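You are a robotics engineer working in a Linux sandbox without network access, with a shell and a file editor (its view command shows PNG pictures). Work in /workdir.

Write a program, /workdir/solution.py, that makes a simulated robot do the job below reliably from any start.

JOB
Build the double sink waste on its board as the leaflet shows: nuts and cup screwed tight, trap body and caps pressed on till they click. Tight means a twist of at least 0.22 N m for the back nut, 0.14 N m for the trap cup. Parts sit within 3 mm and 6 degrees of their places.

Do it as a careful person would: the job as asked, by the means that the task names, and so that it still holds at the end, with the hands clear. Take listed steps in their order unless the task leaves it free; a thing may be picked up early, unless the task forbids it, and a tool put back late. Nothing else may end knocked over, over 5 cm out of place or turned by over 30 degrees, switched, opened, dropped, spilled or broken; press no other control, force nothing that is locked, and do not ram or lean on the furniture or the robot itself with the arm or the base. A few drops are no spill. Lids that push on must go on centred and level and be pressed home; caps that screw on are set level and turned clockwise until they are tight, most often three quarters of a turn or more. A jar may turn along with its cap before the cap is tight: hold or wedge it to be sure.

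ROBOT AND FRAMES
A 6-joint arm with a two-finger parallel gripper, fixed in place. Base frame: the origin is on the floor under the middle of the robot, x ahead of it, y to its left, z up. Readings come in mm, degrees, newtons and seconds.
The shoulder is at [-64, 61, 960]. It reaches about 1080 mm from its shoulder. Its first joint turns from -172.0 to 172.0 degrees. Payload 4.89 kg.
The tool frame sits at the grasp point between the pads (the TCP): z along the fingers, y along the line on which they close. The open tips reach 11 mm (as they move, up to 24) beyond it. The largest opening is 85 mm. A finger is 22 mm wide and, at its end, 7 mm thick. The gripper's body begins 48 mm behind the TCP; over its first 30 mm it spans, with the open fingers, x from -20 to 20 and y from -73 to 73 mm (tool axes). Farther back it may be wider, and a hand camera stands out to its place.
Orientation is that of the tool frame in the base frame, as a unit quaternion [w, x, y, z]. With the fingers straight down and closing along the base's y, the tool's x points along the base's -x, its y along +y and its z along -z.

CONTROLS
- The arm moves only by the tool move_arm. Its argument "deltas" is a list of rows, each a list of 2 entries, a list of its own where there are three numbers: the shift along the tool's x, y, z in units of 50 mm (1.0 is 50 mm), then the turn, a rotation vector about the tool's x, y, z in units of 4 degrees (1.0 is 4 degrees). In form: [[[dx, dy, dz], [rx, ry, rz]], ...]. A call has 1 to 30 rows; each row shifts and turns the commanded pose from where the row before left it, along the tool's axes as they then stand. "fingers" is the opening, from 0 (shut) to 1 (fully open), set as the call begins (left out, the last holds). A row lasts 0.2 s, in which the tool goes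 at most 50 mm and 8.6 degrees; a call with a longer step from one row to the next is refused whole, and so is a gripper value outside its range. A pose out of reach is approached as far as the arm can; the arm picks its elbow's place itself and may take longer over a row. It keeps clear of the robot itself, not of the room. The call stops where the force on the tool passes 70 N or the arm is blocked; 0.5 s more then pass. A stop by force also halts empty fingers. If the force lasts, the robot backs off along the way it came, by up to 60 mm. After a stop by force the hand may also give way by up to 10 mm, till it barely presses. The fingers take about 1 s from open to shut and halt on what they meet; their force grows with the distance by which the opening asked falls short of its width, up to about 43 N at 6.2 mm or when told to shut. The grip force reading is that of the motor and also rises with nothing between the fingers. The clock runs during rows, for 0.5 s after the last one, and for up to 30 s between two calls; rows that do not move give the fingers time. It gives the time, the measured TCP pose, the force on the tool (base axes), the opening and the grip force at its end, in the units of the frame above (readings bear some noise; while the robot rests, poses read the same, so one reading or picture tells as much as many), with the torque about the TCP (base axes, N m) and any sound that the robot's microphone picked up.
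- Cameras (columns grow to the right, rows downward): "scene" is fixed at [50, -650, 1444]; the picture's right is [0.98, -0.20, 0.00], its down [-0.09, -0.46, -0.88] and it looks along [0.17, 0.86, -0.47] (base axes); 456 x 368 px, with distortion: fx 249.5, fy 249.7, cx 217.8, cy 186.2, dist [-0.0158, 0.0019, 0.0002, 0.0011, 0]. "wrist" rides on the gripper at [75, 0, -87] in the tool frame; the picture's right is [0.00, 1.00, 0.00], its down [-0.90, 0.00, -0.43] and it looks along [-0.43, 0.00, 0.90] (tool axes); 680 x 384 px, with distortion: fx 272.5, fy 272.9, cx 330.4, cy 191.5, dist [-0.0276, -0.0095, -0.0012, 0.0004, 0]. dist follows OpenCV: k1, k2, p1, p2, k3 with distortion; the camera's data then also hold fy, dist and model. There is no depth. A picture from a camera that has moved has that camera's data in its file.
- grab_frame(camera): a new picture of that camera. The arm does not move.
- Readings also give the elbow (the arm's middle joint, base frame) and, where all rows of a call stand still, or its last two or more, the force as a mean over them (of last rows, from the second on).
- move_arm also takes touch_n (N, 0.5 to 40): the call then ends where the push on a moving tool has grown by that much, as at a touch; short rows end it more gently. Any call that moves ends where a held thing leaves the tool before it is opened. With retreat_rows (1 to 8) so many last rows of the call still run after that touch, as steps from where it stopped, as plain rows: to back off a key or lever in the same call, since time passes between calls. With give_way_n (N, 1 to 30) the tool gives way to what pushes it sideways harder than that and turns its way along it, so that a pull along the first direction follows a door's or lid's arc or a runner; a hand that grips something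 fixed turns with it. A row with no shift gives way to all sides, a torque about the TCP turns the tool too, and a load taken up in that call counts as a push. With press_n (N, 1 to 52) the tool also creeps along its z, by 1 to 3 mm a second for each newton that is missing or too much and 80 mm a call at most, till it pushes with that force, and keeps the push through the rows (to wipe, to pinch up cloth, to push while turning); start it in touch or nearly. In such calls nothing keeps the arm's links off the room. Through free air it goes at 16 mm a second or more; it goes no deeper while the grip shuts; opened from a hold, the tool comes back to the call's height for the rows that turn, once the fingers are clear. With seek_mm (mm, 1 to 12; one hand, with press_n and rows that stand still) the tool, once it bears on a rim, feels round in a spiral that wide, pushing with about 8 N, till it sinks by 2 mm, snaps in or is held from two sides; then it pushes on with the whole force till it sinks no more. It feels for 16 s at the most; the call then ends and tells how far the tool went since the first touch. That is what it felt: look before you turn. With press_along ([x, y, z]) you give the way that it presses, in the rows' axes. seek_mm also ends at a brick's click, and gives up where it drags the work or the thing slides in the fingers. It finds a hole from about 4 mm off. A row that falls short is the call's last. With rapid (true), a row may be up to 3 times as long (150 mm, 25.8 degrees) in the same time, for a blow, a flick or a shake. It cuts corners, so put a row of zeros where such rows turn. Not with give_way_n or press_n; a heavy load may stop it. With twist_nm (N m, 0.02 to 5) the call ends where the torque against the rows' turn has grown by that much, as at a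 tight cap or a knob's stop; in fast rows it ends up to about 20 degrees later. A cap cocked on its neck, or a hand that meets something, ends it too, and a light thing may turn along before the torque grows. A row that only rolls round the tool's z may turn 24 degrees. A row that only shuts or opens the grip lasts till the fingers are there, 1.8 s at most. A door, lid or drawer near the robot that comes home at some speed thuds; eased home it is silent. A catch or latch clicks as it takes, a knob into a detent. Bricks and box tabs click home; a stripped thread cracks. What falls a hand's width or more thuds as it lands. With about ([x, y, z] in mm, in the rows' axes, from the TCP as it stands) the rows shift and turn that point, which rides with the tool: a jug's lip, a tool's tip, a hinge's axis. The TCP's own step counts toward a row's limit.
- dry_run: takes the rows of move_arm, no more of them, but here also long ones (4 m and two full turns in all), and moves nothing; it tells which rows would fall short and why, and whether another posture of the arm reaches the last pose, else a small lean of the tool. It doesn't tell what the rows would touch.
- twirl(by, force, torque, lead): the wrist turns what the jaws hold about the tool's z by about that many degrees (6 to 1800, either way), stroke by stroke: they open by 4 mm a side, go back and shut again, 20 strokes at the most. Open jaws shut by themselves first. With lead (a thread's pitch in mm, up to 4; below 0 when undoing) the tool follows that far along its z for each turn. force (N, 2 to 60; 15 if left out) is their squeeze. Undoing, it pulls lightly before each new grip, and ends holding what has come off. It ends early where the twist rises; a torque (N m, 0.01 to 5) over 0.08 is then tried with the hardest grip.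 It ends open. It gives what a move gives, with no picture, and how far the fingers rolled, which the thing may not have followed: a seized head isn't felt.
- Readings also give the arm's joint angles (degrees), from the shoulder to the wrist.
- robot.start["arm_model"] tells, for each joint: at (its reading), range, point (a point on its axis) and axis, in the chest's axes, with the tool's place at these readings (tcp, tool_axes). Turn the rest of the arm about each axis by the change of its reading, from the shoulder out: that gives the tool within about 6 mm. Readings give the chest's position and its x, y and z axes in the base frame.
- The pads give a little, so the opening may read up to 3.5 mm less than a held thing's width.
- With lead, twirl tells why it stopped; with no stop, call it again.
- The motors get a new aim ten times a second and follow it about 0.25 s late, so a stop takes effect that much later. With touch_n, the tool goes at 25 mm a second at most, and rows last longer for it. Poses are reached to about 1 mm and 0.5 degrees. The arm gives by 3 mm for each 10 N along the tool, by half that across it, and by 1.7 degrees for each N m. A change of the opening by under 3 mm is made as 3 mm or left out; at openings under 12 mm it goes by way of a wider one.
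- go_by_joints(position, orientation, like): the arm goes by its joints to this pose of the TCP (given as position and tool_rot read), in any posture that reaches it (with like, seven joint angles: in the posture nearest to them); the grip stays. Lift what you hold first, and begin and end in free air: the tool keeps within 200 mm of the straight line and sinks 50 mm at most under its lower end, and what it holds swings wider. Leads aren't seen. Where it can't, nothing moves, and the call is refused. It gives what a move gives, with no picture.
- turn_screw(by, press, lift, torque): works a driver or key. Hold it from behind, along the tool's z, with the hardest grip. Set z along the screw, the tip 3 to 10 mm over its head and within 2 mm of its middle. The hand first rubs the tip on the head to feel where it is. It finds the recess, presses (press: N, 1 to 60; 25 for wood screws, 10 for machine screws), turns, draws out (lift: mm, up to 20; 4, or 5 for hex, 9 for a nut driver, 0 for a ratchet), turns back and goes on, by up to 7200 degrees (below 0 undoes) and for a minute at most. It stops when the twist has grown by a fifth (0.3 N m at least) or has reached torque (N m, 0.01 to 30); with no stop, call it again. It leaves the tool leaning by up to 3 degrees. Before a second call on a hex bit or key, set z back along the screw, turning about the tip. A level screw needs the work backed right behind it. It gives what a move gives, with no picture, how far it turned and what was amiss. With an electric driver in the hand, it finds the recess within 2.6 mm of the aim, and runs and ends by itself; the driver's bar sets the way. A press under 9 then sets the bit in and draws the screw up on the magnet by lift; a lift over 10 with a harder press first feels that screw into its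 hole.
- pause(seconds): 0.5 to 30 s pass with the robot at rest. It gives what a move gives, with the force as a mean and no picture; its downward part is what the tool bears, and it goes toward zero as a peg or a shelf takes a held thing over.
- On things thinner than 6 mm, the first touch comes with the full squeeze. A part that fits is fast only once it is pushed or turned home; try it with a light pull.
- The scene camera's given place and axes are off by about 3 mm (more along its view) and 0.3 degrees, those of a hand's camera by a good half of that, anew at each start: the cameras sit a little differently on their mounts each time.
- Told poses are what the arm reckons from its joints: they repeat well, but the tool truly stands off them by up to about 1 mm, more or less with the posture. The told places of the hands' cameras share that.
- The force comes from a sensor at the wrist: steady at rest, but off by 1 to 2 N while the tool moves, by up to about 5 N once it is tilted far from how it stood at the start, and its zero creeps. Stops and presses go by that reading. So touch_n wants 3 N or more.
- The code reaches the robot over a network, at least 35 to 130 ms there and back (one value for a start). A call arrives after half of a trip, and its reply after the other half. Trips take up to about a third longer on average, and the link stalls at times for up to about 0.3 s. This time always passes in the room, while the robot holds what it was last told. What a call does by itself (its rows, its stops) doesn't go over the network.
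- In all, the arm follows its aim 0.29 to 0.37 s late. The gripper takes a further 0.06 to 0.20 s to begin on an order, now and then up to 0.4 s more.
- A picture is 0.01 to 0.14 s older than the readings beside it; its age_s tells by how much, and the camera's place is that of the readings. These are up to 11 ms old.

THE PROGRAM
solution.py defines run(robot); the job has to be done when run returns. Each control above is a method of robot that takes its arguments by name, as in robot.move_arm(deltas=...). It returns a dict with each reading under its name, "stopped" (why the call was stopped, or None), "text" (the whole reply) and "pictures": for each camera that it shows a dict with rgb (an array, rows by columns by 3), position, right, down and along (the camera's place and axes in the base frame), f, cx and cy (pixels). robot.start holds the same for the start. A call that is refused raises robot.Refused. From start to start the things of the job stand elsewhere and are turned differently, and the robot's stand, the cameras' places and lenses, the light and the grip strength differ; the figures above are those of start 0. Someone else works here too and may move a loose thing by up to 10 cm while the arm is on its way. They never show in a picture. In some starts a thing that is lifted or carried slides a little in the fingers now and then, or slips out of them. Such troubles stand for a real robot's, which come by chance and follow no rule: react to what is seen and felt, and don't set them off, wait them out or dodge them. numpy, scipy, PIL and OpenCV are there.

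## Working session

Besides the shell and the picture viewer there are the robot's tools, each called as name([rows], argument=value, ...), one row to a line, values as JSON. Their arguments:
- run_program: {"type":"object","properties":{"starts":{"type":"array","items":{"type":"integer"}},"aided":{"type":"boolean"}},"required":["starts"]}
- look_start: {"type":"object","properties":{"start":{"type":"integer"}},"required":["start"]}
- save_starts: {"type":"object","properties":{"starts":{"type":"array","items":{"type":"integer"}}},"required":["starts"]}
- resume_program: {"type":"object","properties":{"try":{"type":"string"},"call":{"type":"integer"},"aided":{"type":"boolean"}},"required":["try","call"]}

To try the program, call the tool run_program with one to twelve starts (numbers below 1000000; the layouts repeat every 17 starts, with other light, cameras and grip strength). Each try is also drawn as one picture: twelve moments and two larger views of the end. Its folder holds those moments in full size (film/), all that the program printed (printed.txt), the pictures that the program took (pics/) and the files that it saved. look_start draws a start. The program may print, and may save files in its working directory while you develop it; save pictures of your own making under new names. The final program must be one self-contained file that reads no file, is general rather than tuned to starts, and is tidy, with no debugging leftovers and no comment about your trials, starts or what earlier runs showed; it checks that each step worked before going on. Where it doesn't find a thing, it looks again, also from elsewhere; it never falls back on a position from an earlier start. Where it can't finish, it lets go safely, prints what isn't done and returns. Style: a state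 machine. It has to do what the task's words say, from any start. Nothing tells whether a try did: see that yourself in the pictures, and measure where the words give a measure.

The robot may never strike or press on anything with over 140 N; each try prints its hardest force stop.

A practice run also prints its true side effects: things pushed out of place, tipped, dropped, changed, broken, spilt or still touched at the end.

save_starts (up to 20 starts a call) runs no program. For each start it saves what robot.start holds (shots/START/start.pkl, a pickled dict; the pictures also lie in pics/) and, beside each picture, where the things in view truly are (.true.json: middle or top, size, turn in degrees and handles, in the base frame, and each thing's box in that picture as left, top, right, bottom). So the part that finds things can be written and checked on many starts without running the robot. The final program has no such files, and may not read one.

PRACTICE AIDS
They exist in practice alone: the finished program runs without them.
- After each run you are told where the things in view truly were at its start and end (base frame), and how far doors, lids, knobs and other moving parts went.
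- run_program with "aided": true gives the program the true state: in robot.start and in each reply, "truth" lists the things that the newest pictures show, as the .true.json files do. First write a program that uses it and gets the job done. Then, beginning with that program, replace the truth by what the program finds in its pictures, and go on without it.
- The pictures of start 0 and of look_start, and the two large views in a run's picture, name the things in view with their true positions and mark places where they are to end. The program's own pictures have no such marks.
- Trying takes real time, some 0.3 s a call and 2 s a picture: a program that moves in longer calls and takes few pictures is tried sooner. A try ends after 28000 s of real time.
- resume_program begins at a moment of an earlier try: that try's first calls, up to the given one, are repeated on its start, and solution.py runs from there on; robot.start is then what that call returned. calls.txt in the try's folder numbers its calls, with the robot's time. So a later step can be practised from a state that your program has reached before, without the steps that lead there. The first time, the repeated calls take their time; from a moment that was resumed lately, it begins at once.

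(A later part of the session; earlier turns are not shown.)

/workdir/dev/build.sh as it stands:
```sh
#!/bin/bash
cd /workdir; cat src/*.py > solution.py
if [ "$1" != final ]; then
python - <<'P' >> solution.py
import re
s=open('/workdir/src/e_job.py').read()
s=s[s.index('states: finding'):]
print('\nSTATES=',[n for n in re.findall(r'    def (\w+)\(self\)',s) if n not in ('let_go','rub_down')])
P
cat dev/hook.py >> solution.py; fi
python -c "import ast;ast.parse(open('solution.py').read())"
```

View /workdir/runs/049_start125/film.png

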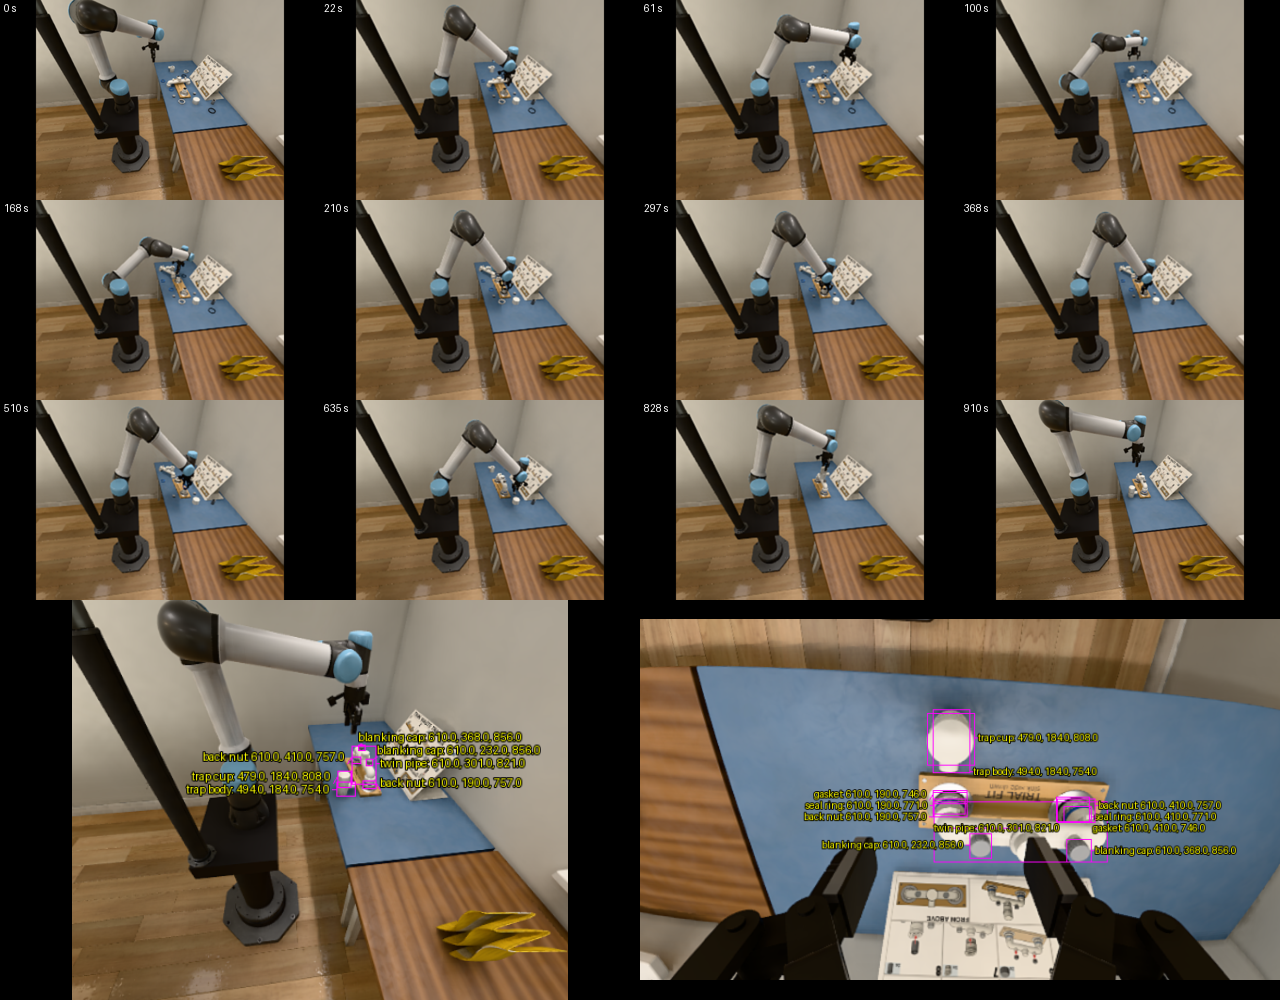

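```bash
cd /workdir/runs/049_start125 && ls . pics film | head -150 | tr '\n' ' '; echo; cat printed.txt; wc calls.txt; sed -n 300,447p calls.txt | cut -c1-220
```

```text
.: calls.txt film film.png pics printed.txt solution.py  film: 00_0s.png 01_22s.png 02_61s.png 03_100s.png 04_168s.png 05_210s.png 06_297s.png 07_368s.png 08_510s.png 09_635s.png 10_828s.png 11_910s.png  pics: 000_scene.json 000_scene.png 000_wrist.json 000_wrist.png 004_wrist.json 004_wrist.png 006_wrist.json 006_wrist.png 010_wrist.json 010_wrist.png 012_wrist.json 012_wrist.png 015_wrist.json 015_wrist.png 017_wrist.json 017_wrist.png 020_wrist.json 020_wrist.png 022_wrist.json 022_wrist.png 025_wrist.json 025_wrist.png 027_wrist.json 027_wrist.png 037_wrist.json 037_wrist.png 039_wrist.json 039_wrist.png 042_wrist.json 042_wrist.png 044_wrist.json 044_wrist.png 046_wrist.json 046_wrist.png 049_wrist.json 049_wrist.png 051_wrist.json 051_wrist.png 055_wrist.json 055_wrist.png 058_wrist.json 058_wrist.png 062_wrist.json 062_wrist.png 064_wrist.json 064_wrist.png 069_wrist.json 069_wrist.png 072_wrist.json 072_wrist.png 086_wrist.json 086_wrist.png 089_wrist.json 089_wrist.png 104_wrist.json 104_wrist.png 107_wrist.json 107_wrist.png 135_wrist.json 135_wrist.png 138_wrist.json 138_wrist.png 164_wrist.json 164_wrist.png 167_wrist.json 167_wrist.png 217_wrist.json 217_wrist.png 220_wrist.json 220_wrist.png 268_wrist.json 268_wrist.png 271_wrist.json 271_wrist.png 288_wrist.json 288_wrist.png 291_wrist.json 291_wrist.png 309_wrist.json 309_wrist.png 313_wrist.json 313_wrist.png 330_wrist.json 330_wrist.png 333_wrist.json 333_wrist.png 350_wrist.json 350_wrist.png 353_wrist.json 353_wrist.png 369_wrist.json 369_wrist.png 373_wrist.json 373_wrist.png 383_wrist.json 383_wrist.png 385_wrist.json 385_wrist.png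 395_wrist.json 395_wrist.png 400_wrist.json 400_wrist.png 402_wrist.json 402_wrist.png 404_wrist.json 404_wrist.png 409_wrist.json 409_wrist.png 413_wrist.json 413_wrist.png 415_wrist.json 415_wrist.png 417_wrist.json 417_wrist.png 419_wrist.json 419_wrist.png 421_wrist.json 421_wrist.png 424_wrist.json 424_wrist.png 427_wrist.json 427_wrist.png 444_wrist.json 444_wrist.png 447_wrist.json 447_wrist.png 
pick: the dip tube is not where it was
put_on: the trap cup does not go on
set_aside: there is no free place on the table
set_aside: there is no free place on the table
not done: trap cup
 447 1788 9346 calls.txt
300 620.1 s move_arm
301 621.6 s move_arm
302 624.4 s move_arm
303 625.5 s move_arm
304 629.5 s move_arm
305 635.0 s move_arm
306 635.0 s grab_frame
307 636.1 s move_arm
308 638.0 s move_arm
309 638.1 s grab_frame
310 639.7 s move_arm
311 640.8 s move_arm
312 642.6 s move_arm
313 644.9 s move_arm
314 646.3 s move_arm
315 649.0 s move_arm
316 650.4 s move_arm
317 651.5 s move_arm
318 652.8 s move_arm
319 654.0 s move_arm
320 655.6 s move_arm
321 659.0 s move_arm
322 660.8 s move_arm
323 663.6 s move_arm
324 667.2 s move_arm
325 667.4 s grab_frame
326 668.8 s move_arm
327 670.5 s move_arm
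328 670.6 s grab_frame
329 672.7 s move_arm
330 673.8 s move_arm
331 675.6 s move_arm
332 679.7 s move_arm
333 680.9 s move_arm
334 684.1 s move_arm
335 685.7 s move_arm
336 686.8 s move_arm
337 692.2 s move_arm
338 692.5 s grab_frame
339 698.4 s move_arm
340 698.5 s grab_frame
341 701.0 s move_arm
342 703.1 s move_arm
343 704.7 s move_arm
344 708.1 s move_arm
345 709.2 s move_arm
346 710.1 s move_arm
347 715.4 s move_arm
348 721.9 s move_arm
349 721.9 s grab_frame
350 723.1 s move_arm
351 724.7 s move_arm
352 726.0 s move_arm
353 730.6 s move_arm
354 730.6 s grab_frame
355 734.0 s move_arm
356 734.0 s grab_frame
357 737.2 s move_arm
358 737.2 s grab_frame
359 746.4 s move_arm
360 747.4 s move_arm
361 750.0 s move_arm
362 750.1 s grab_frame
363 751.1 s move_arm
364 753.5 s move_arm
365 756.2 s move_arm
366 756.3 s grab_frame
367 758.7 s move_arm
368 758.7 s grab_frame
369 761.1 s move_arm
370 761.1 s grab_frame
371 763.5 s move_arm
372 763.5 s grab_frame
373 765.9 s move_arm
374 765.9 s grab_frame
375 771.9 s move_arm
376 774.9 s move_arm
377 775.0 s grab_frame
378 776.0 s move_arm
379 777.9 s move_arm
380 778.0 s grab_frame
381 779.8 s move_arm
382 780.9 s move_arm
383 783.1 s move_arm
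384 786.3 s move_arm
385 787.4 s move_arm
386 790.7 s move_arm
387 792.0 s move_arm
388 793.2 s move_arm
389 794.5 s move_arm
390 795.6 s move_arm
391 797.3 s move_arm
392 800.0 s move_arm
393 801.1 s move_arm
394 803.5 s move_arm
395 811.0 s move_arm
396 811.1 s grab_frame
397 812.1 s move_arm
398 814.5 s move_arm
399 814.5 s grab_frame
400 816.8 s move_arm
401 818.0 s move_arm
402 820.4 s move_arm
403 823.1 s move_arm
404 824.4 s move_arm
405 828.0 s move_arm
406 833.7 s move_arm
407 841.2 s move_arm
408 842.8 s move_arm
409 845.5 s move_arm
410 852.2 s move_arm
411 854.2 s move_arm
412 855.4 s move_arm
413 857.0 s move_arm
414 857.9 s move_arm
415 860.0 s move_arm
416 861.1 s move_arm
417 863.3 s move_arm
418 864.3 s move_arm
419 866.3 s move_arm
420 867.4 s move_arm
421 869.0 s move_arm
422 870.0 s move_arm
423 872.0 s move_arm
424 873.2 s move_arm
425 875.6 s move_arm
426 876.6 s move_arm
427 878.6 s move_arm
428 879.7 s move_arm
429 880.8 s move_arm
430 883.1 s move_arm
431 884.1 s move_arm
432 885.3 s move_arm
433 887.3 s move_arm
434 888.4 s move_arm
435 889.5 s move_arm
436 890.4 s move_arm
437 892.1 s move_arm
438 893.3 s move_arm
439 895.3 s move_arm
440 896.5 s move_arm
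441 900.5 s move_arm
442 901.4 s move_arm
443 903.4 s move_arm
444 904.5 s move_arm
445 906.6 s move_arm
446 908.1 s move_arm
447 910.1 s move_arm
```

```bash
cd /workdir && cat dev/hook.py && dev/build.sh
```

```text
# ---- development logging
import pickle, time as _time, traceback
np.set_printoptions(suppress=True,precision=1,linewidth=200)
LOG=[]; TR=open('trace.txt','w'); JOB=[None]; NCALL=[0]; AIDED=[False]
def tr(*a): print(*a,file=TR,flush=True)
def _truth(o):
    J=JOB[0]; T=o.get('truth')
    if not T or J is None or J.part is None: return ''
    c=[t for t in T if t['name']==J.part.kind.name]
    return ' | '.join(f"{t['centre']} z{t['foot_top_z']} tilt {t['tilt']} yaw {t['yaw']}" for t in c)
def _picture(self):
    o=self.robot.grab_frame(camera='wrist'); P=o['pictures']['wrist']; NCALL[0]+=1; self._listen(o)
    J=JOB[0]
    LOG.append(dict(P,rgb=cv2.imencode('.png',P['rgb'])[1],at=self.pose.at.copy(),yaw=self.pose.yaw,lean=self.pose.lean.copy(),truth=o.get('truth'),gap=self.gap,tag=getattr(J,'_state',''),call=NCALL[0],holding=self.holding,
        part=J and J.part and (J.part.kind.name,J.part.foot.copy(),J.part.yaw)))
    tr(f'{NCALL[0]:4d} PIC {len(LOG)-1}',_truth(o)); return P
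Arm.picture=_picture
_read0=Arm._read
def _read(self,o):
    _read0(self,o); self._o=o
Arm._read=_read
_send0=Arm._send
def _send(self,rows,gap=None,**kw):
    try: _send0(self,rows,gap,**kw)
    finally:
        o=self._o; NCALL[0]+=1
        ex={k:v for k,v in o.items() if k not in('time_s','position','force','moment','finger_gap','finger_force','stopped','text','pictures','tool_rot','joint angles','elbow','chest position','chest axes','truth','arm_model',"joints allow a turn about the tool's z of",'mean force') and not k.startswith('stopped in')}
        st=self.stopped.replace('the force on the tool changed by as much as was asked','TOUCH').replace("; the commanded pose now lies on the row's line, as far along as the tool got",'').replace('; the commanded pose now is the measured one','').replace('; the commanded pose is now the measured one','').replace('stopped in ','')
        tr(f"{NCALL[0]:4d} {o['time_s']:6.1f} n{len(rows):<2d}",o['position'],f"y{self.pose.yaw:.1f} l{np.linalg.norm(self.pose.lean):.1f}",'F',self.force,f'Mz {self.twist} g {self.gap}',{**kw,**({} if gap is None else {'gap':gap})} or '',st,ex or '')
Arm._send=_send
def _wrap(name,state=True):
    f=getattr(Job,name)
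    def g(self,*a,**k):
        JOB[0]=self
        if state: self._state=name; tr('==',name,self.part.kind.name if self.part else '',_ps(self.part) if self.part and name=='pick' else '')
        try: r=f(self,*a,**k)
        except (Setback,GiveUp) as e:
            if state: tr('!!',type(e).__name__,e)
            raise
        if not state: tr('   ->',name,r if not isinstance(r,float) else round(r,2), self.part.foot if self.part and name=='locate' else '')
        return r
    g.__name__=name; setattr(Job,name,g)
for _n in STATES: _wrap(_n)
for _n in ('locate','feel_top'): _wrap(_n,False)
_lower0=Job.lower
def _lower(self,goal,*a,**k):
    if self.arm.holding and AIDED[0] and self.part.upright:
        self.arm.picture(); e=self.grip.part_at(self.arm.pose); T=[t for t in LOG[-1]['truth'] if t['name']==e.kind.name]
        if T:
            t=min(T,key=lambda t:apart(t['centre'],e.foot)); c=np.array(t['centre'],float); c[2]-=e.kind.height/2; y=t['yaw']+90*(e.kind is BODY)
            if e.kind is BODY: c-=14.5*heading(y)
            tr('   INHAND',e.kind.name,'tool xyz',(c-e.foot)@self.arm.axes,'tilt',t['tilt'],'yaw',round((y-e.yaw+90)%180-90,1) if e.kind.period else '')
    sl=self.arm.aim.at-self.arm.pose.at; r=_lower0(self,goal,*a,**k)
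    tr('   lower slack',sl.round(2).tolist(),'err',(self.arm.pose.at-goal.at).round(2).tolist(),r); return r
Job.lower=_lower
_fit0=fit_part
def fit_part(guess,views,*a,**k):
    r=_fit0(guess,views,*a,**k)
    tr('   fit',guess.kind.name,r.part.foot,f'yaw {r.part.yaw:.1f} share {r.share:.2f}')
    return r
def _ps(p): return 'None' if p is None else f'{p.kind.name} centre {p.centre} bottom {p.bottom:.1f} tilt {p.tilt:.0f} dir {bearing(p.axes[:,2]):.0f} yaw {p.yaw:.0f}'
_any0=fit_any_way
def fit_any_way(kind,views,palette,middle):
    r=_any0(kind,views,palette,middle); T=[t for P in LOG[-6:] for t in P['truth'] or [] if t['name']==kind.name]
    t=T and min(T,key=lambda t:apart(t['centre'],middle))
    LOG[-1]['inspect']=(kind.name,middle.copy(),[(p.kind.name,p.foot.copy(),p.yaw,p.tipped.copy()) for p in JOB[0].scene.parts()],t)
    tr('   ANY',_ps(r),'TRUE',t and (t['centre'],t['tilt'],t['foot_top_z'])); return r
_fp0=find_parts
def find_parts(models,views,palette,half_width,is_open):
    r=_fp0(models,views,palette,half_width,is_open)
    if len(models)>1:
        LOG[-1]['search']=(models[0].kind.name,models[0].foot.copy(),half_width,len(views),[(p.kind.name,p.foot.copy(),p.yaw,p.tipped.copy()) for p in JOB[0].scene.parts()])
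        for x in r[:4]: tr('   cand',_ps(x.part),f'{x.share:.2f}')
    return r
_pg0=Scene.any_grip
def _pg(self,part,*a,**k):
    r=_pg0(self,part,*a,**k)
    if not part.upright and part in self.loose: tr('   plan',r and np.round(r))
    return r
Scene.any_grip=_pg
def run(robot):
    J=Job(robot); JOB[0]=J; AIDED[0]=bool(robot.start.get('truth'))
    try: J.run()
    except Exception: tr(traceback.format_exc()); print(traceback.format_exc())
    pickle.dump(dict(pics=LOG,mount=J.mount,tops=J.scene and np.array([w.foot+75*UP for w in J.scene.wastes]),model={k:robot.start[k] for k in('arm_model','chest position')}),open('log.pkl','wb'))
    print('calls',NCALL[0],'time',J.arm._o['time_s'],'cpu',round(_time.process_time()))
```

run_program(starts=[125], aided=false)

```text
start 125: the program ran to its end; ended at 847 s after 415 calls; force stops 0; side effects: none; picture: runs/050_start125/film.png
truly, at the start (base frame, mm): twin pipe middle [605.0, 365.0, 766.0], turned 4.0 degrees; gasket middle [722.0, 536.0, 724.0], turned -109.0 degrees; seal ring middle [448.0, 457.0, 724.0], turned 126.0 degrees; gasket middle [782.0, -51.0, 724.0], turned -37.0 degrees; seal ring middle [507.0, 286.0, 724.0], turned -176.0 degrees; dip tube middle [830.0, 32.0, 743.0], turned -124.0 degrees; back nut middle [782.0, 633.0, 727.0], turned 31.0 degrees; blanking cap middle [505.0, 170.0, 729.0], turned -30.0 degrees; back nut middle [557.0, 86.0, 727.0], turned 178.0 degrees; blanking cap middle [719.0, 185.0, 729.0], turned -27.0 degrees; trap body middle [595.0, 679.0, 754.0], turned 41.0 degrees; trap cup middle [681.0, 65.0, 744.0], turned -126.0 degrees
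truly, at the end (base frame, mm): twin pipe middle [610.0, 300.0, 821.0], turned -90.0 degrees; seal ring middle [610.0, 410.0, 771.0], turned 126.0 degrees; gasket middle [610.0, 190.0, 746.0], turned -32.0 degrees; back nut middle [610.0, 410.0, 757.0], turned 140.0 degrees; blanking cap middle [609.0, 232.0, 856.0], turned -30.0 degrees; back nut middle [610.0, 190.0, 757.0], turned 169.0 degrees; blanking cap middle [610.0, 368.0, 855.0], turned -47.0 degrees; trap body middle [625.0, 300.0, 880.0], turned -90.0 degrees; trap cup middle [610.0, 300.0, 927.0], turned -127.0 degrees; leaflet middle [876.0, 293.0, 853.0], turned -89.0 degrees
calls 415 time 846.8 cpu 52
```

```bash
cd /workdir && grep -n "put_on trap cup" -A12 runs/050_start125/trace.txt | cut -c1-230; cat > solution.py <<'E'
def run(robot):
    s=robot.start
    print({k:v for k,v in s.items() if k in('time_s','position','force','moment','finger_gap','finger_force','tool_rot','stopped','heard','mean force')})
    print(s['text'][-600:])
    o=robot.grab_frame(camera='wrist')
    o2=robot.grab_frame(camera='scene')
    seen=set()
    for t in (o.get('truth') or [])+(o2.get('truth') or []):
        if t['name'] in('trap cup','trap body','dip tube','twin pipe') and t['name'] not in seen:
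            seen.add(t['name']); print(t['name'],t['centre'],t['foot_top_z'],t['tilt'],t['yaw'])
E
```

```text
560:== put_on trap cup 
561- 371  749.8 n8  [681.8, 64.4, 1004.6] y3.3 l0.3 F [ 0.  -1.3  0.1] Mz -0.01 g 58.1   
562- 372  752.3 n9  [611.5, 299.9, 1004.3] y3.3 l0.3 F [-0.1 -1.4 -0.2] Mz 0.01 g 58.1   
563- 373  753.7 n3  [611.7, 300.0, 993.6] y3.3 l0.3 F [-0.2 -1.3  0.4] Mz 0.01 g 58.1   
564- 374  757.7 n16 [611.3, 300.0, 953.5] y3.3 l0.1 F [-0.1 -1.1  1.4] Mz 0.02 g 58.1 {'touch_n': 5} row 16: TOUCH 
565-   lower slack [-0.37, -0.24, 0.4] err [0.07, 0.3, 4.4] True
566-== screw trap cup 
567- 375  759.3 n2  [611.3, 300.0, 953.5] y3.3 l0.1 F [ 0.  -1.2  0.9] Mz 0.02 g 69.9 {'gap': 69.3}  
568- 376  760.2 n1  [610.5, 299.9, 947.1] y3.3 l0.1 F [ 0.  -1.   0.8] Mz 0.02 g 69.9   
569- 377  762.8 n9  [610.6, 299.9, 946.9] y176.1 l0.4 F [ 0.2 -0.9  0.8] Mz 0.01 g 69.9   
570- 378  764.3 n2  [610.6, 299.9, 947.2] y176.1 l0.4 F [ 0.2 -1.   0.9] Mz 0.0 g 58.5 {'gap': 0}  
571- 379  771.0 n30 [609.8, 299.9, 945.6] y-59.0 l0.1 F [-0.1 -1.1  3.6] Mz 0.03 g 58.5 {'press_n': 4, 'twist_nm': 0.12}  
572- 380  773.3 n7  [610.1, 299.9, 945.2] y-114.1 l0.2 F [ 0.  -0.9  5.4] Mz 0.04 g 58.5 {'press_n': 4, 'twist_nm': 0.12}  
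```

resume_program(try="049_start125", call=404, aided=true)

```text
start 125: the program ran to its end; ended at 825 s after 2 calls; force stops 0; side effects: waste cup is still touched; picture: runs/051_start125/film.png
truly, at the start (base frame, mm): twin pipe middle [605.0, 365.0, 766.0], turned 4.0 degrees; gasket middle [722.0, 536.0, 724.0], turned -109.0 degrees; seal ring middle [448.0, 457.0, 724.0], turned 126.0 degrees; gasket middle [782.0, -51.0, 724.0], turned -37.0 degrees; seal ring middle [507.0, 286.0, 724.0], turned -176.0 degrees; dip tube middle [830.0, 32.0, 743.0], turned -124.0 degrees; back nut middle [782.0, 633.0, 727.0], turned 31.0 degrees; blanking cap middle [505.0, 170.0, 729.0], turned -30.0 degrees; back nut middle [557.0, 86.0, 727.0], turned 178.0 degrees; blanking cap middle [719.0, 185.0, 729.0], turned -27.0 degrees; trap body middle [595.0, 679.0, 754.0], turned 41.0 degrees; trap cup middle [681.0, 65.0, 744.0], turned -126.0 degrees
truly, at the end (base frame, mm): twin pipe middle [611.0, 300.0, 821.0], turned -90.0 degrees; gasket middle [610.0, 410.0, 746.0], turned -116.0 degrees; seal ring middle [611.0, 410.0, 771.0], turned 138.0 degrees; gasket middle [610.0, 190.0, 746.0], turned -31.0 degrees; seal ring middle [610.0, 190.0, 771.0], turned -177.0 degrees; dip tube middle [611.0, 299.0, 917.0], turned -129.0 degrees; back nut middle [610.0, 410.0, 757.0], turned 140.0 degrees; blanking cap middle [611.0, 231.0, 856.0], turned -29.0 degrees; back nut middle [610.0, 190.0, 757.0], turned 169.0 degrees; blanking cap middle [611.0, 367.0, 856.0], turned -47.0 degrees; trap body middle [625.0, 300.0, 880.0], turned -90.0 degrees; trap cup middle [610.0, 300.0, 968.0], turned -127.0 degrees; leaflet middle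 [876.0, 293.0, 853.0], turned -89.0 degrees
{'stopped': None, 'time_s': 824.4, 'position': [610.0, 300.3, 992.9], 'tool_rot': [0.0, -0.033, 0.999, 0.001], 'force': [0.3, -1.0, 0.4], 'moment': [0.13, 0.04, 0.0], 'finger_gap': 58.1, 'finger_force': 30.8}
time_s: 824.4
position: [610.0, 300.3, 992.9]
tool_rot: [0.0, -0.033, 0.999, 0.001]
force: [0.3, -1.0, 0.4]
moment: [0.13, 0.04, 0.0]
finger_gap: 58.1
finger_force: 30.8
joint angles: [16.2, 19.3, 0.0, 89.5, 108.8, 89.9, 12.5]
elbow: [193.1, 46.0, 1361.0]
joints allow a turn about the tool's z of: [160.0, -180.0]
chest position: [-0.1, -0.0, 960.0]
chest axes: [[1.0, 0.0, 0.0], [0.0, 1.0, 0.0], [0.0, 0.0, 1.0]]
twin pipe [611.0, 300.0, 821.0] [775.0, 867.0] 0 -90.0
dip tube [611.0, 299.0, 917.0] [894.0, 940.0] 0 -129.0
trap body [625.0, 300.0, 880.0] [846.0, 914.0] 0 -90.0
trap cup [610.0, 300.0, 968.0] [943.0, 993.0] 0 -127.0
```

resume_program(try="049_start125", call=405, aided=true)

```text
start 125: the program ran to its end; ended at 828 s after 2 calls; force stops 0; side effects: waste cup is still touched; picture: runs/052_start125/film.png
truly, at the start (base frame, mm): twin pipe middle [605.0, 365.0, 766.0], turned 4.0 degrees; gasket middle [722.0, 536.0, 724.0], turned -109.0 degrees; seal ring middle [448.0, 457.0, 724.0], turned 126.0 degrees; gasket middle [782.0, -51.0, 724.0], turned -37.0 degrees; seal ring middle [507.0, 286.0, 724.0], turned -176.0 degrees; dip tube middle [830.0, 32.0, 743.0], turned -124.0 degrees; back nut middle [782.0, 633.0, 727.0], turned 31.0 degrees; blanking cap middle [505.0, 170.0, 729.0], turned -30.0 degrees; back nut middle [557.0, 86.0, 727.0], turned 178.0 degrees; blanking cap middle [719.0, 185.0, 729.0], turned -27.0 degrees; trap body middle [595.0, 679.0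, 754.0], turned 41.0 degrees; trap cup middle [681.0, 65.0, 744.0], turned -126.0 degrees
truly, at the end (base frame, mm): twin pipe middle [611.0, 300.0, 821.0], turned -90.0 degrees; gasket middle [610.0, 410.0, 746.0], turned -116.0 degrees; seal ring middle [610.0, 410.0, 771.0], turned 138.0 degrees; gasket middle [610.0, 190.0, 746.0], turned -31.0 degrees; seal ring middle [610.0, 190.0, 771.0], turned -177.0 degrees; back nut middle [610.0, 410.0, 757.0], turned 140.0 degrees; blanking cap middle [611.0, 231.0, 856.0], turned -29.0 degrees; back nut middle [610.0, 190.0, 757.0], turned 169.0 degrees; blanking cap middle [611.0, 367.0, 856.0], turned -47.0 degrees; trap body middle [625.0, 300.0, 880.0], turned -90.0 degrees; trap cup middle [611.0, 300.0, 934.0], turned -127.0 degrees; leaflet middle [876.0, 293.0, 853.0], turned -89.0 degrees
{'stopped': "stopped in row 15: the force on the tool changed by as much as was asked; the commanded pose now lies on the row's line, as far along as the tool got", 'time_s': 828.0, 'position': [610.7, 299.5, 958.8], 'tool_rot': [0.001, -0.033, 0.999, 0.002], 'force': [0.2, -0.5, 1.1], 'moment': [0.13, 0.05, 0.03], 'finger_gap': 58.1, 'finger_force': 30.8}
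time_s: 828.0
position: [610.7, 299.5, 958.8]
tool_rot: [0.001, -0.033, 0.999, 0.002]
force: [0.2, -0.5, 1.1]
moment: [0.13, 0.05, 0.03]
finger_gap: 58.1
finger_force: 30.8
joint angles: [16.1, 21.0, 0.0, 92.5, 113.6, 89.8, 12.3]
elbow: [204.1, 49.0, 1357.0]
joints allow a turn about the tool's z of: [160.0, -180.0]
chest position: [-0.1, -0.0, 960.0]
chest axes: [[1.0, 0.0, 0.0], [0.0, 1.0, 0.0], [0.0, 0.0, 1.0]]
stopped in row 15: the force on the tool changed by as much as was asked; the commanded pose now lies on the row's line, as far along as the tool got
twin pipe [611.0, 300.0, 821.0] [775.0, 867.0] 0 -90.0
dip tube [610.0, 299.0, 917.0] [894.0, 940.0] 0 -129.0
trap body [625.0, 300.0, 880.0] [846.0, 914.0] 0 -90.0
trap cup [611.0, 300.0, 934.0] [909.0, 958.0] 0 -127.0
```

resume_program(try="049_start125", call=406, aided=true)

```text
start 125: the program ran to its end; ended at 834 s after 2 calls; force stops 0; side effects: waste cup is still touched; picture: runs/053_start125/film.png
truly, at the start (base frame, mm): twin pipe middle [605.0, 365.0, 766.0], turned 4.0 degrees; gasket middle [722.0, 536.0, 724.0], turned -109.0 degrees; seal ring middle [448.0, 457.0, 724.0], turned 126.0 degrees; gasket middle [782.0, -51.0, 724.0], turned -37.0 degrees; seal ring middle [507.0, 286.0, 724.0], turned -176.0 degrees; dip tube middle [830.0, 32.0, 743.0], turned -124.0 degrees; back nut middle [782.0, 633.0, 727.0], turned 31.0 degrees; blanking cap middle [505.0, 170.0, 729.0], turned -30.0 degrees; back nut middle [557.0, 86.0, 727.0], turned 178.0 degrees; blanking cap middle [719.0, 185.0, 729.0], turned -27.0 degrees; trap body middle [595.0, 679.0, 754.0], turned 41.0 degrees; trap cup middle [681.0, 65.0, 744.0], turned -126.0 degrees
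truly, at the end (base frame, mm): twin pipe middle [611.0, 300.0, 821.0], turned -90.0 degrees; gasket middle [610.0, 410.0, 746.0], turned -116.0 degrees; seal ring middle [611.0, 410.0, 771.0], turned 138.0 degrees; gasket middle [610.0, 190.0, 746.0], turned -31.0 degrees; seal ring middle [610.0, 190.0, 771.0], turned -176.0 degrees; back nut middle [610.0, 410.0, 757.0], turned 140.0 degrees; blanking cap middle [611.0, 231.0, 856.0], turned -29.0 degrees; back nut middle [610.0, 190.0, 757.0], turned 169.0 degrees; blanking cap middle [611.0, 367.0, 856.0], turned -47.0 degrees; trap body middle [625.0, 300.0, 880.0], turned -90.0 degrees; trap cup middle [611.0, 300.0, 934.0], turned -127.0 degrees; leaflet middle [876.0, 293.0, 853.0], turned -89.0 degrees
{'stopped': None, 'time_s': 833.7, 'position': [610.7, 299.5, 958.8], 'tool_rot': [0.001, -0.033, 0.999, 0.002], 'force': [-1.0, -1.3, 7.8], 'mean force': [-0.94, -1.04, 7.27], 'moment': [0.15, 0.07, 0.04], 'finger_gap': 58.1, 'finger_force': 30.8}
time_s: 833.7
position: [610.7, 299.5, 958.8]
tool_rot: [0.001, -0.033, 0.999, 0.002]
force: [-1.0, -1.3, 7.8]
mean force: [-0.94, -1.04, 7.27]
moment: [0.15, 0.07, 0.04]
finger_gap: 58.1
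finger_force: 30.8
joint angles: [16.1, 21.0, 0.0, 92.5, 113.6, 89.8, 12.3]
elbow: [203.9, 49.1, 1357.1]
joints allow a turn about the tool's z of: [160.0, -180.0]
chest position: [-0.2, -0.1, 960.0]
chest axes: [[1.0, 0.0, 0.0002], [0.0, 1.0, 0.0001], [-0.0002, -0.0001, 1.0]]
twin pipe [611.0, 300.0, 821.0] [775.0, 867.0] 0 -90.0
dip tube [610.0, 300.0, 917.0] [894.0, 940.0] 0 -129.0
trap body [625.0, 300.0, 880.0] [846.0, 914.0] 0 -90.0
trap cup [611.0, 300.0, 934.0] [909.0, 958.0] 0 -127.0
```

resume_program(try="049_start125", call=407, aided=true)

```text
start 125: the program ran to its end; ended at 841 s after 2 calls; force stops 0; side effects: waste cup is still touched; picture: runs/054_start125/film.png
truly, at the start (base frame, mm): twin pipe middle [605.0, 365.0, 766.0], turned 4.0 degrees; gasket middle [722.0, 536.0, 724.0], turned -109.0 degrees; seal ring middle [448.0, 457.0, 724.0], turned 126.0 degrees; gasket middle [782.0, -51.0, 724.0], turned -37.0 degrees; seal ring middle [507.0, 286.0, 724.0], turned -176.0 degrees; dip tube middle [830.0, 32.0, 743.0], turned -124.0 degrees; back nut middle [782.0, 633.0, 727.0], turned 31.0 degrees; blanking cap middle [505.0, 170.0, 729.0], turned -30.0 degrees; back nut middle [557.0, 86.0, 727.0], turned 178.0 degrees; blanking cap middle [719.0, 185.0, 729.0], turned -27.0 degrees; trap body middle [595.0, 679.0, 754.0], turned 41.0 degrees; trap cup middle [681.0, 65.0, 744.0], turned -126.0 degrees
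truly, at the end (base frame, mm): twin pipe middle [610.0, 301.0, 821.0], turned -90.0 degrees; gasket middle [610.0, 410.0, 746.0], turned -116.0 degrees; seal ring middle [610.0, 410.0, 771.0], turned 138.0 degrees; gasket middle [610.0, 190.0, 746.0], turned -31.0 degrees; seal ring middle [610.0, 190.0, 771.0], turned -176.0 degrees; back nut middle [610.0, 410.0, 757.0], turned 140.0 degrees; blanking cap middle [610.0, 232.0, 856.0], turned -29.0 degrees; back nut middle [610.0, 190.0, 757.0], turned 169.0 degrees; blanking cap middle [610.0, 368.0, 856.0], turned -47.0 degrees; trap body middle [625.0, 302.0, 880.0], turned -90.0 degrees; trap cup middle [610.0, 302.0, 934.0], turned -128.0 degrees; leaflet middle [876.0, 293.0, 853.0], turned -89.0 degrees
{'stopped': 'stopped in row 3: it sank and bears again, or is held from two sides; the commanded pose is now the measured one', 'time_s': 841.2, 'position': [609.8, 302.2, 958.7], 'tool_rot': [0.004, -0.032, 0.999, -0.003], 'force': [0.3, -2.9, 1.7], 'mean force': [0.02, -0.32, 8.4], 'moment': [-0.02, -0.11, 0.0], 'finger_gap': 58.1, 'finger_force': 30.6, 'heard': 'pop'}
7]
tool_rot: [0.004, -0.032, 0.999, -0.003]
force: [0.3, -2.9, 1.7]
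mean force: [0.02, -0.32, 8.4]
moment: [-0.02, -0.11, 0.0]
finger_gap: 58.1
finger_force: 30.6
joint angles: [16.7, 21.0, 0.0, 92.5, 113.9, 90.5, 13.0]
elbow: [203.9, 50.1, 1357.1]
joints allow a turn about the tool's z of: [160.0, -180.0]
the tool went since the first touch: [-0.9, 2.6, -0.1]
chest position: [-0.1, -0.0, 960.0]
chest axes: [[1.0, 0.0001, 0.0], [-0.0001, 1.0, 0.0001], [0.0, -0.0001, 1.0]]
heard: pop
stopped in row 3: it sank and bears again, or is held from two sides; the commanded pose is now the measured one
twin pipe [610.0, 301.0, 821.0] [775.0, 867.0] 0 -90.0
dip tube [610.0, 302.0, 917.0] [894.0, 940.0] 1 -129.0
trap body [625.0, 302.0, 880.0] [846.0, 915.0] 1 -90.0
trap cup [610.0, 302.0, 934.0] [909.0, 959.0] 1 -128.0
```

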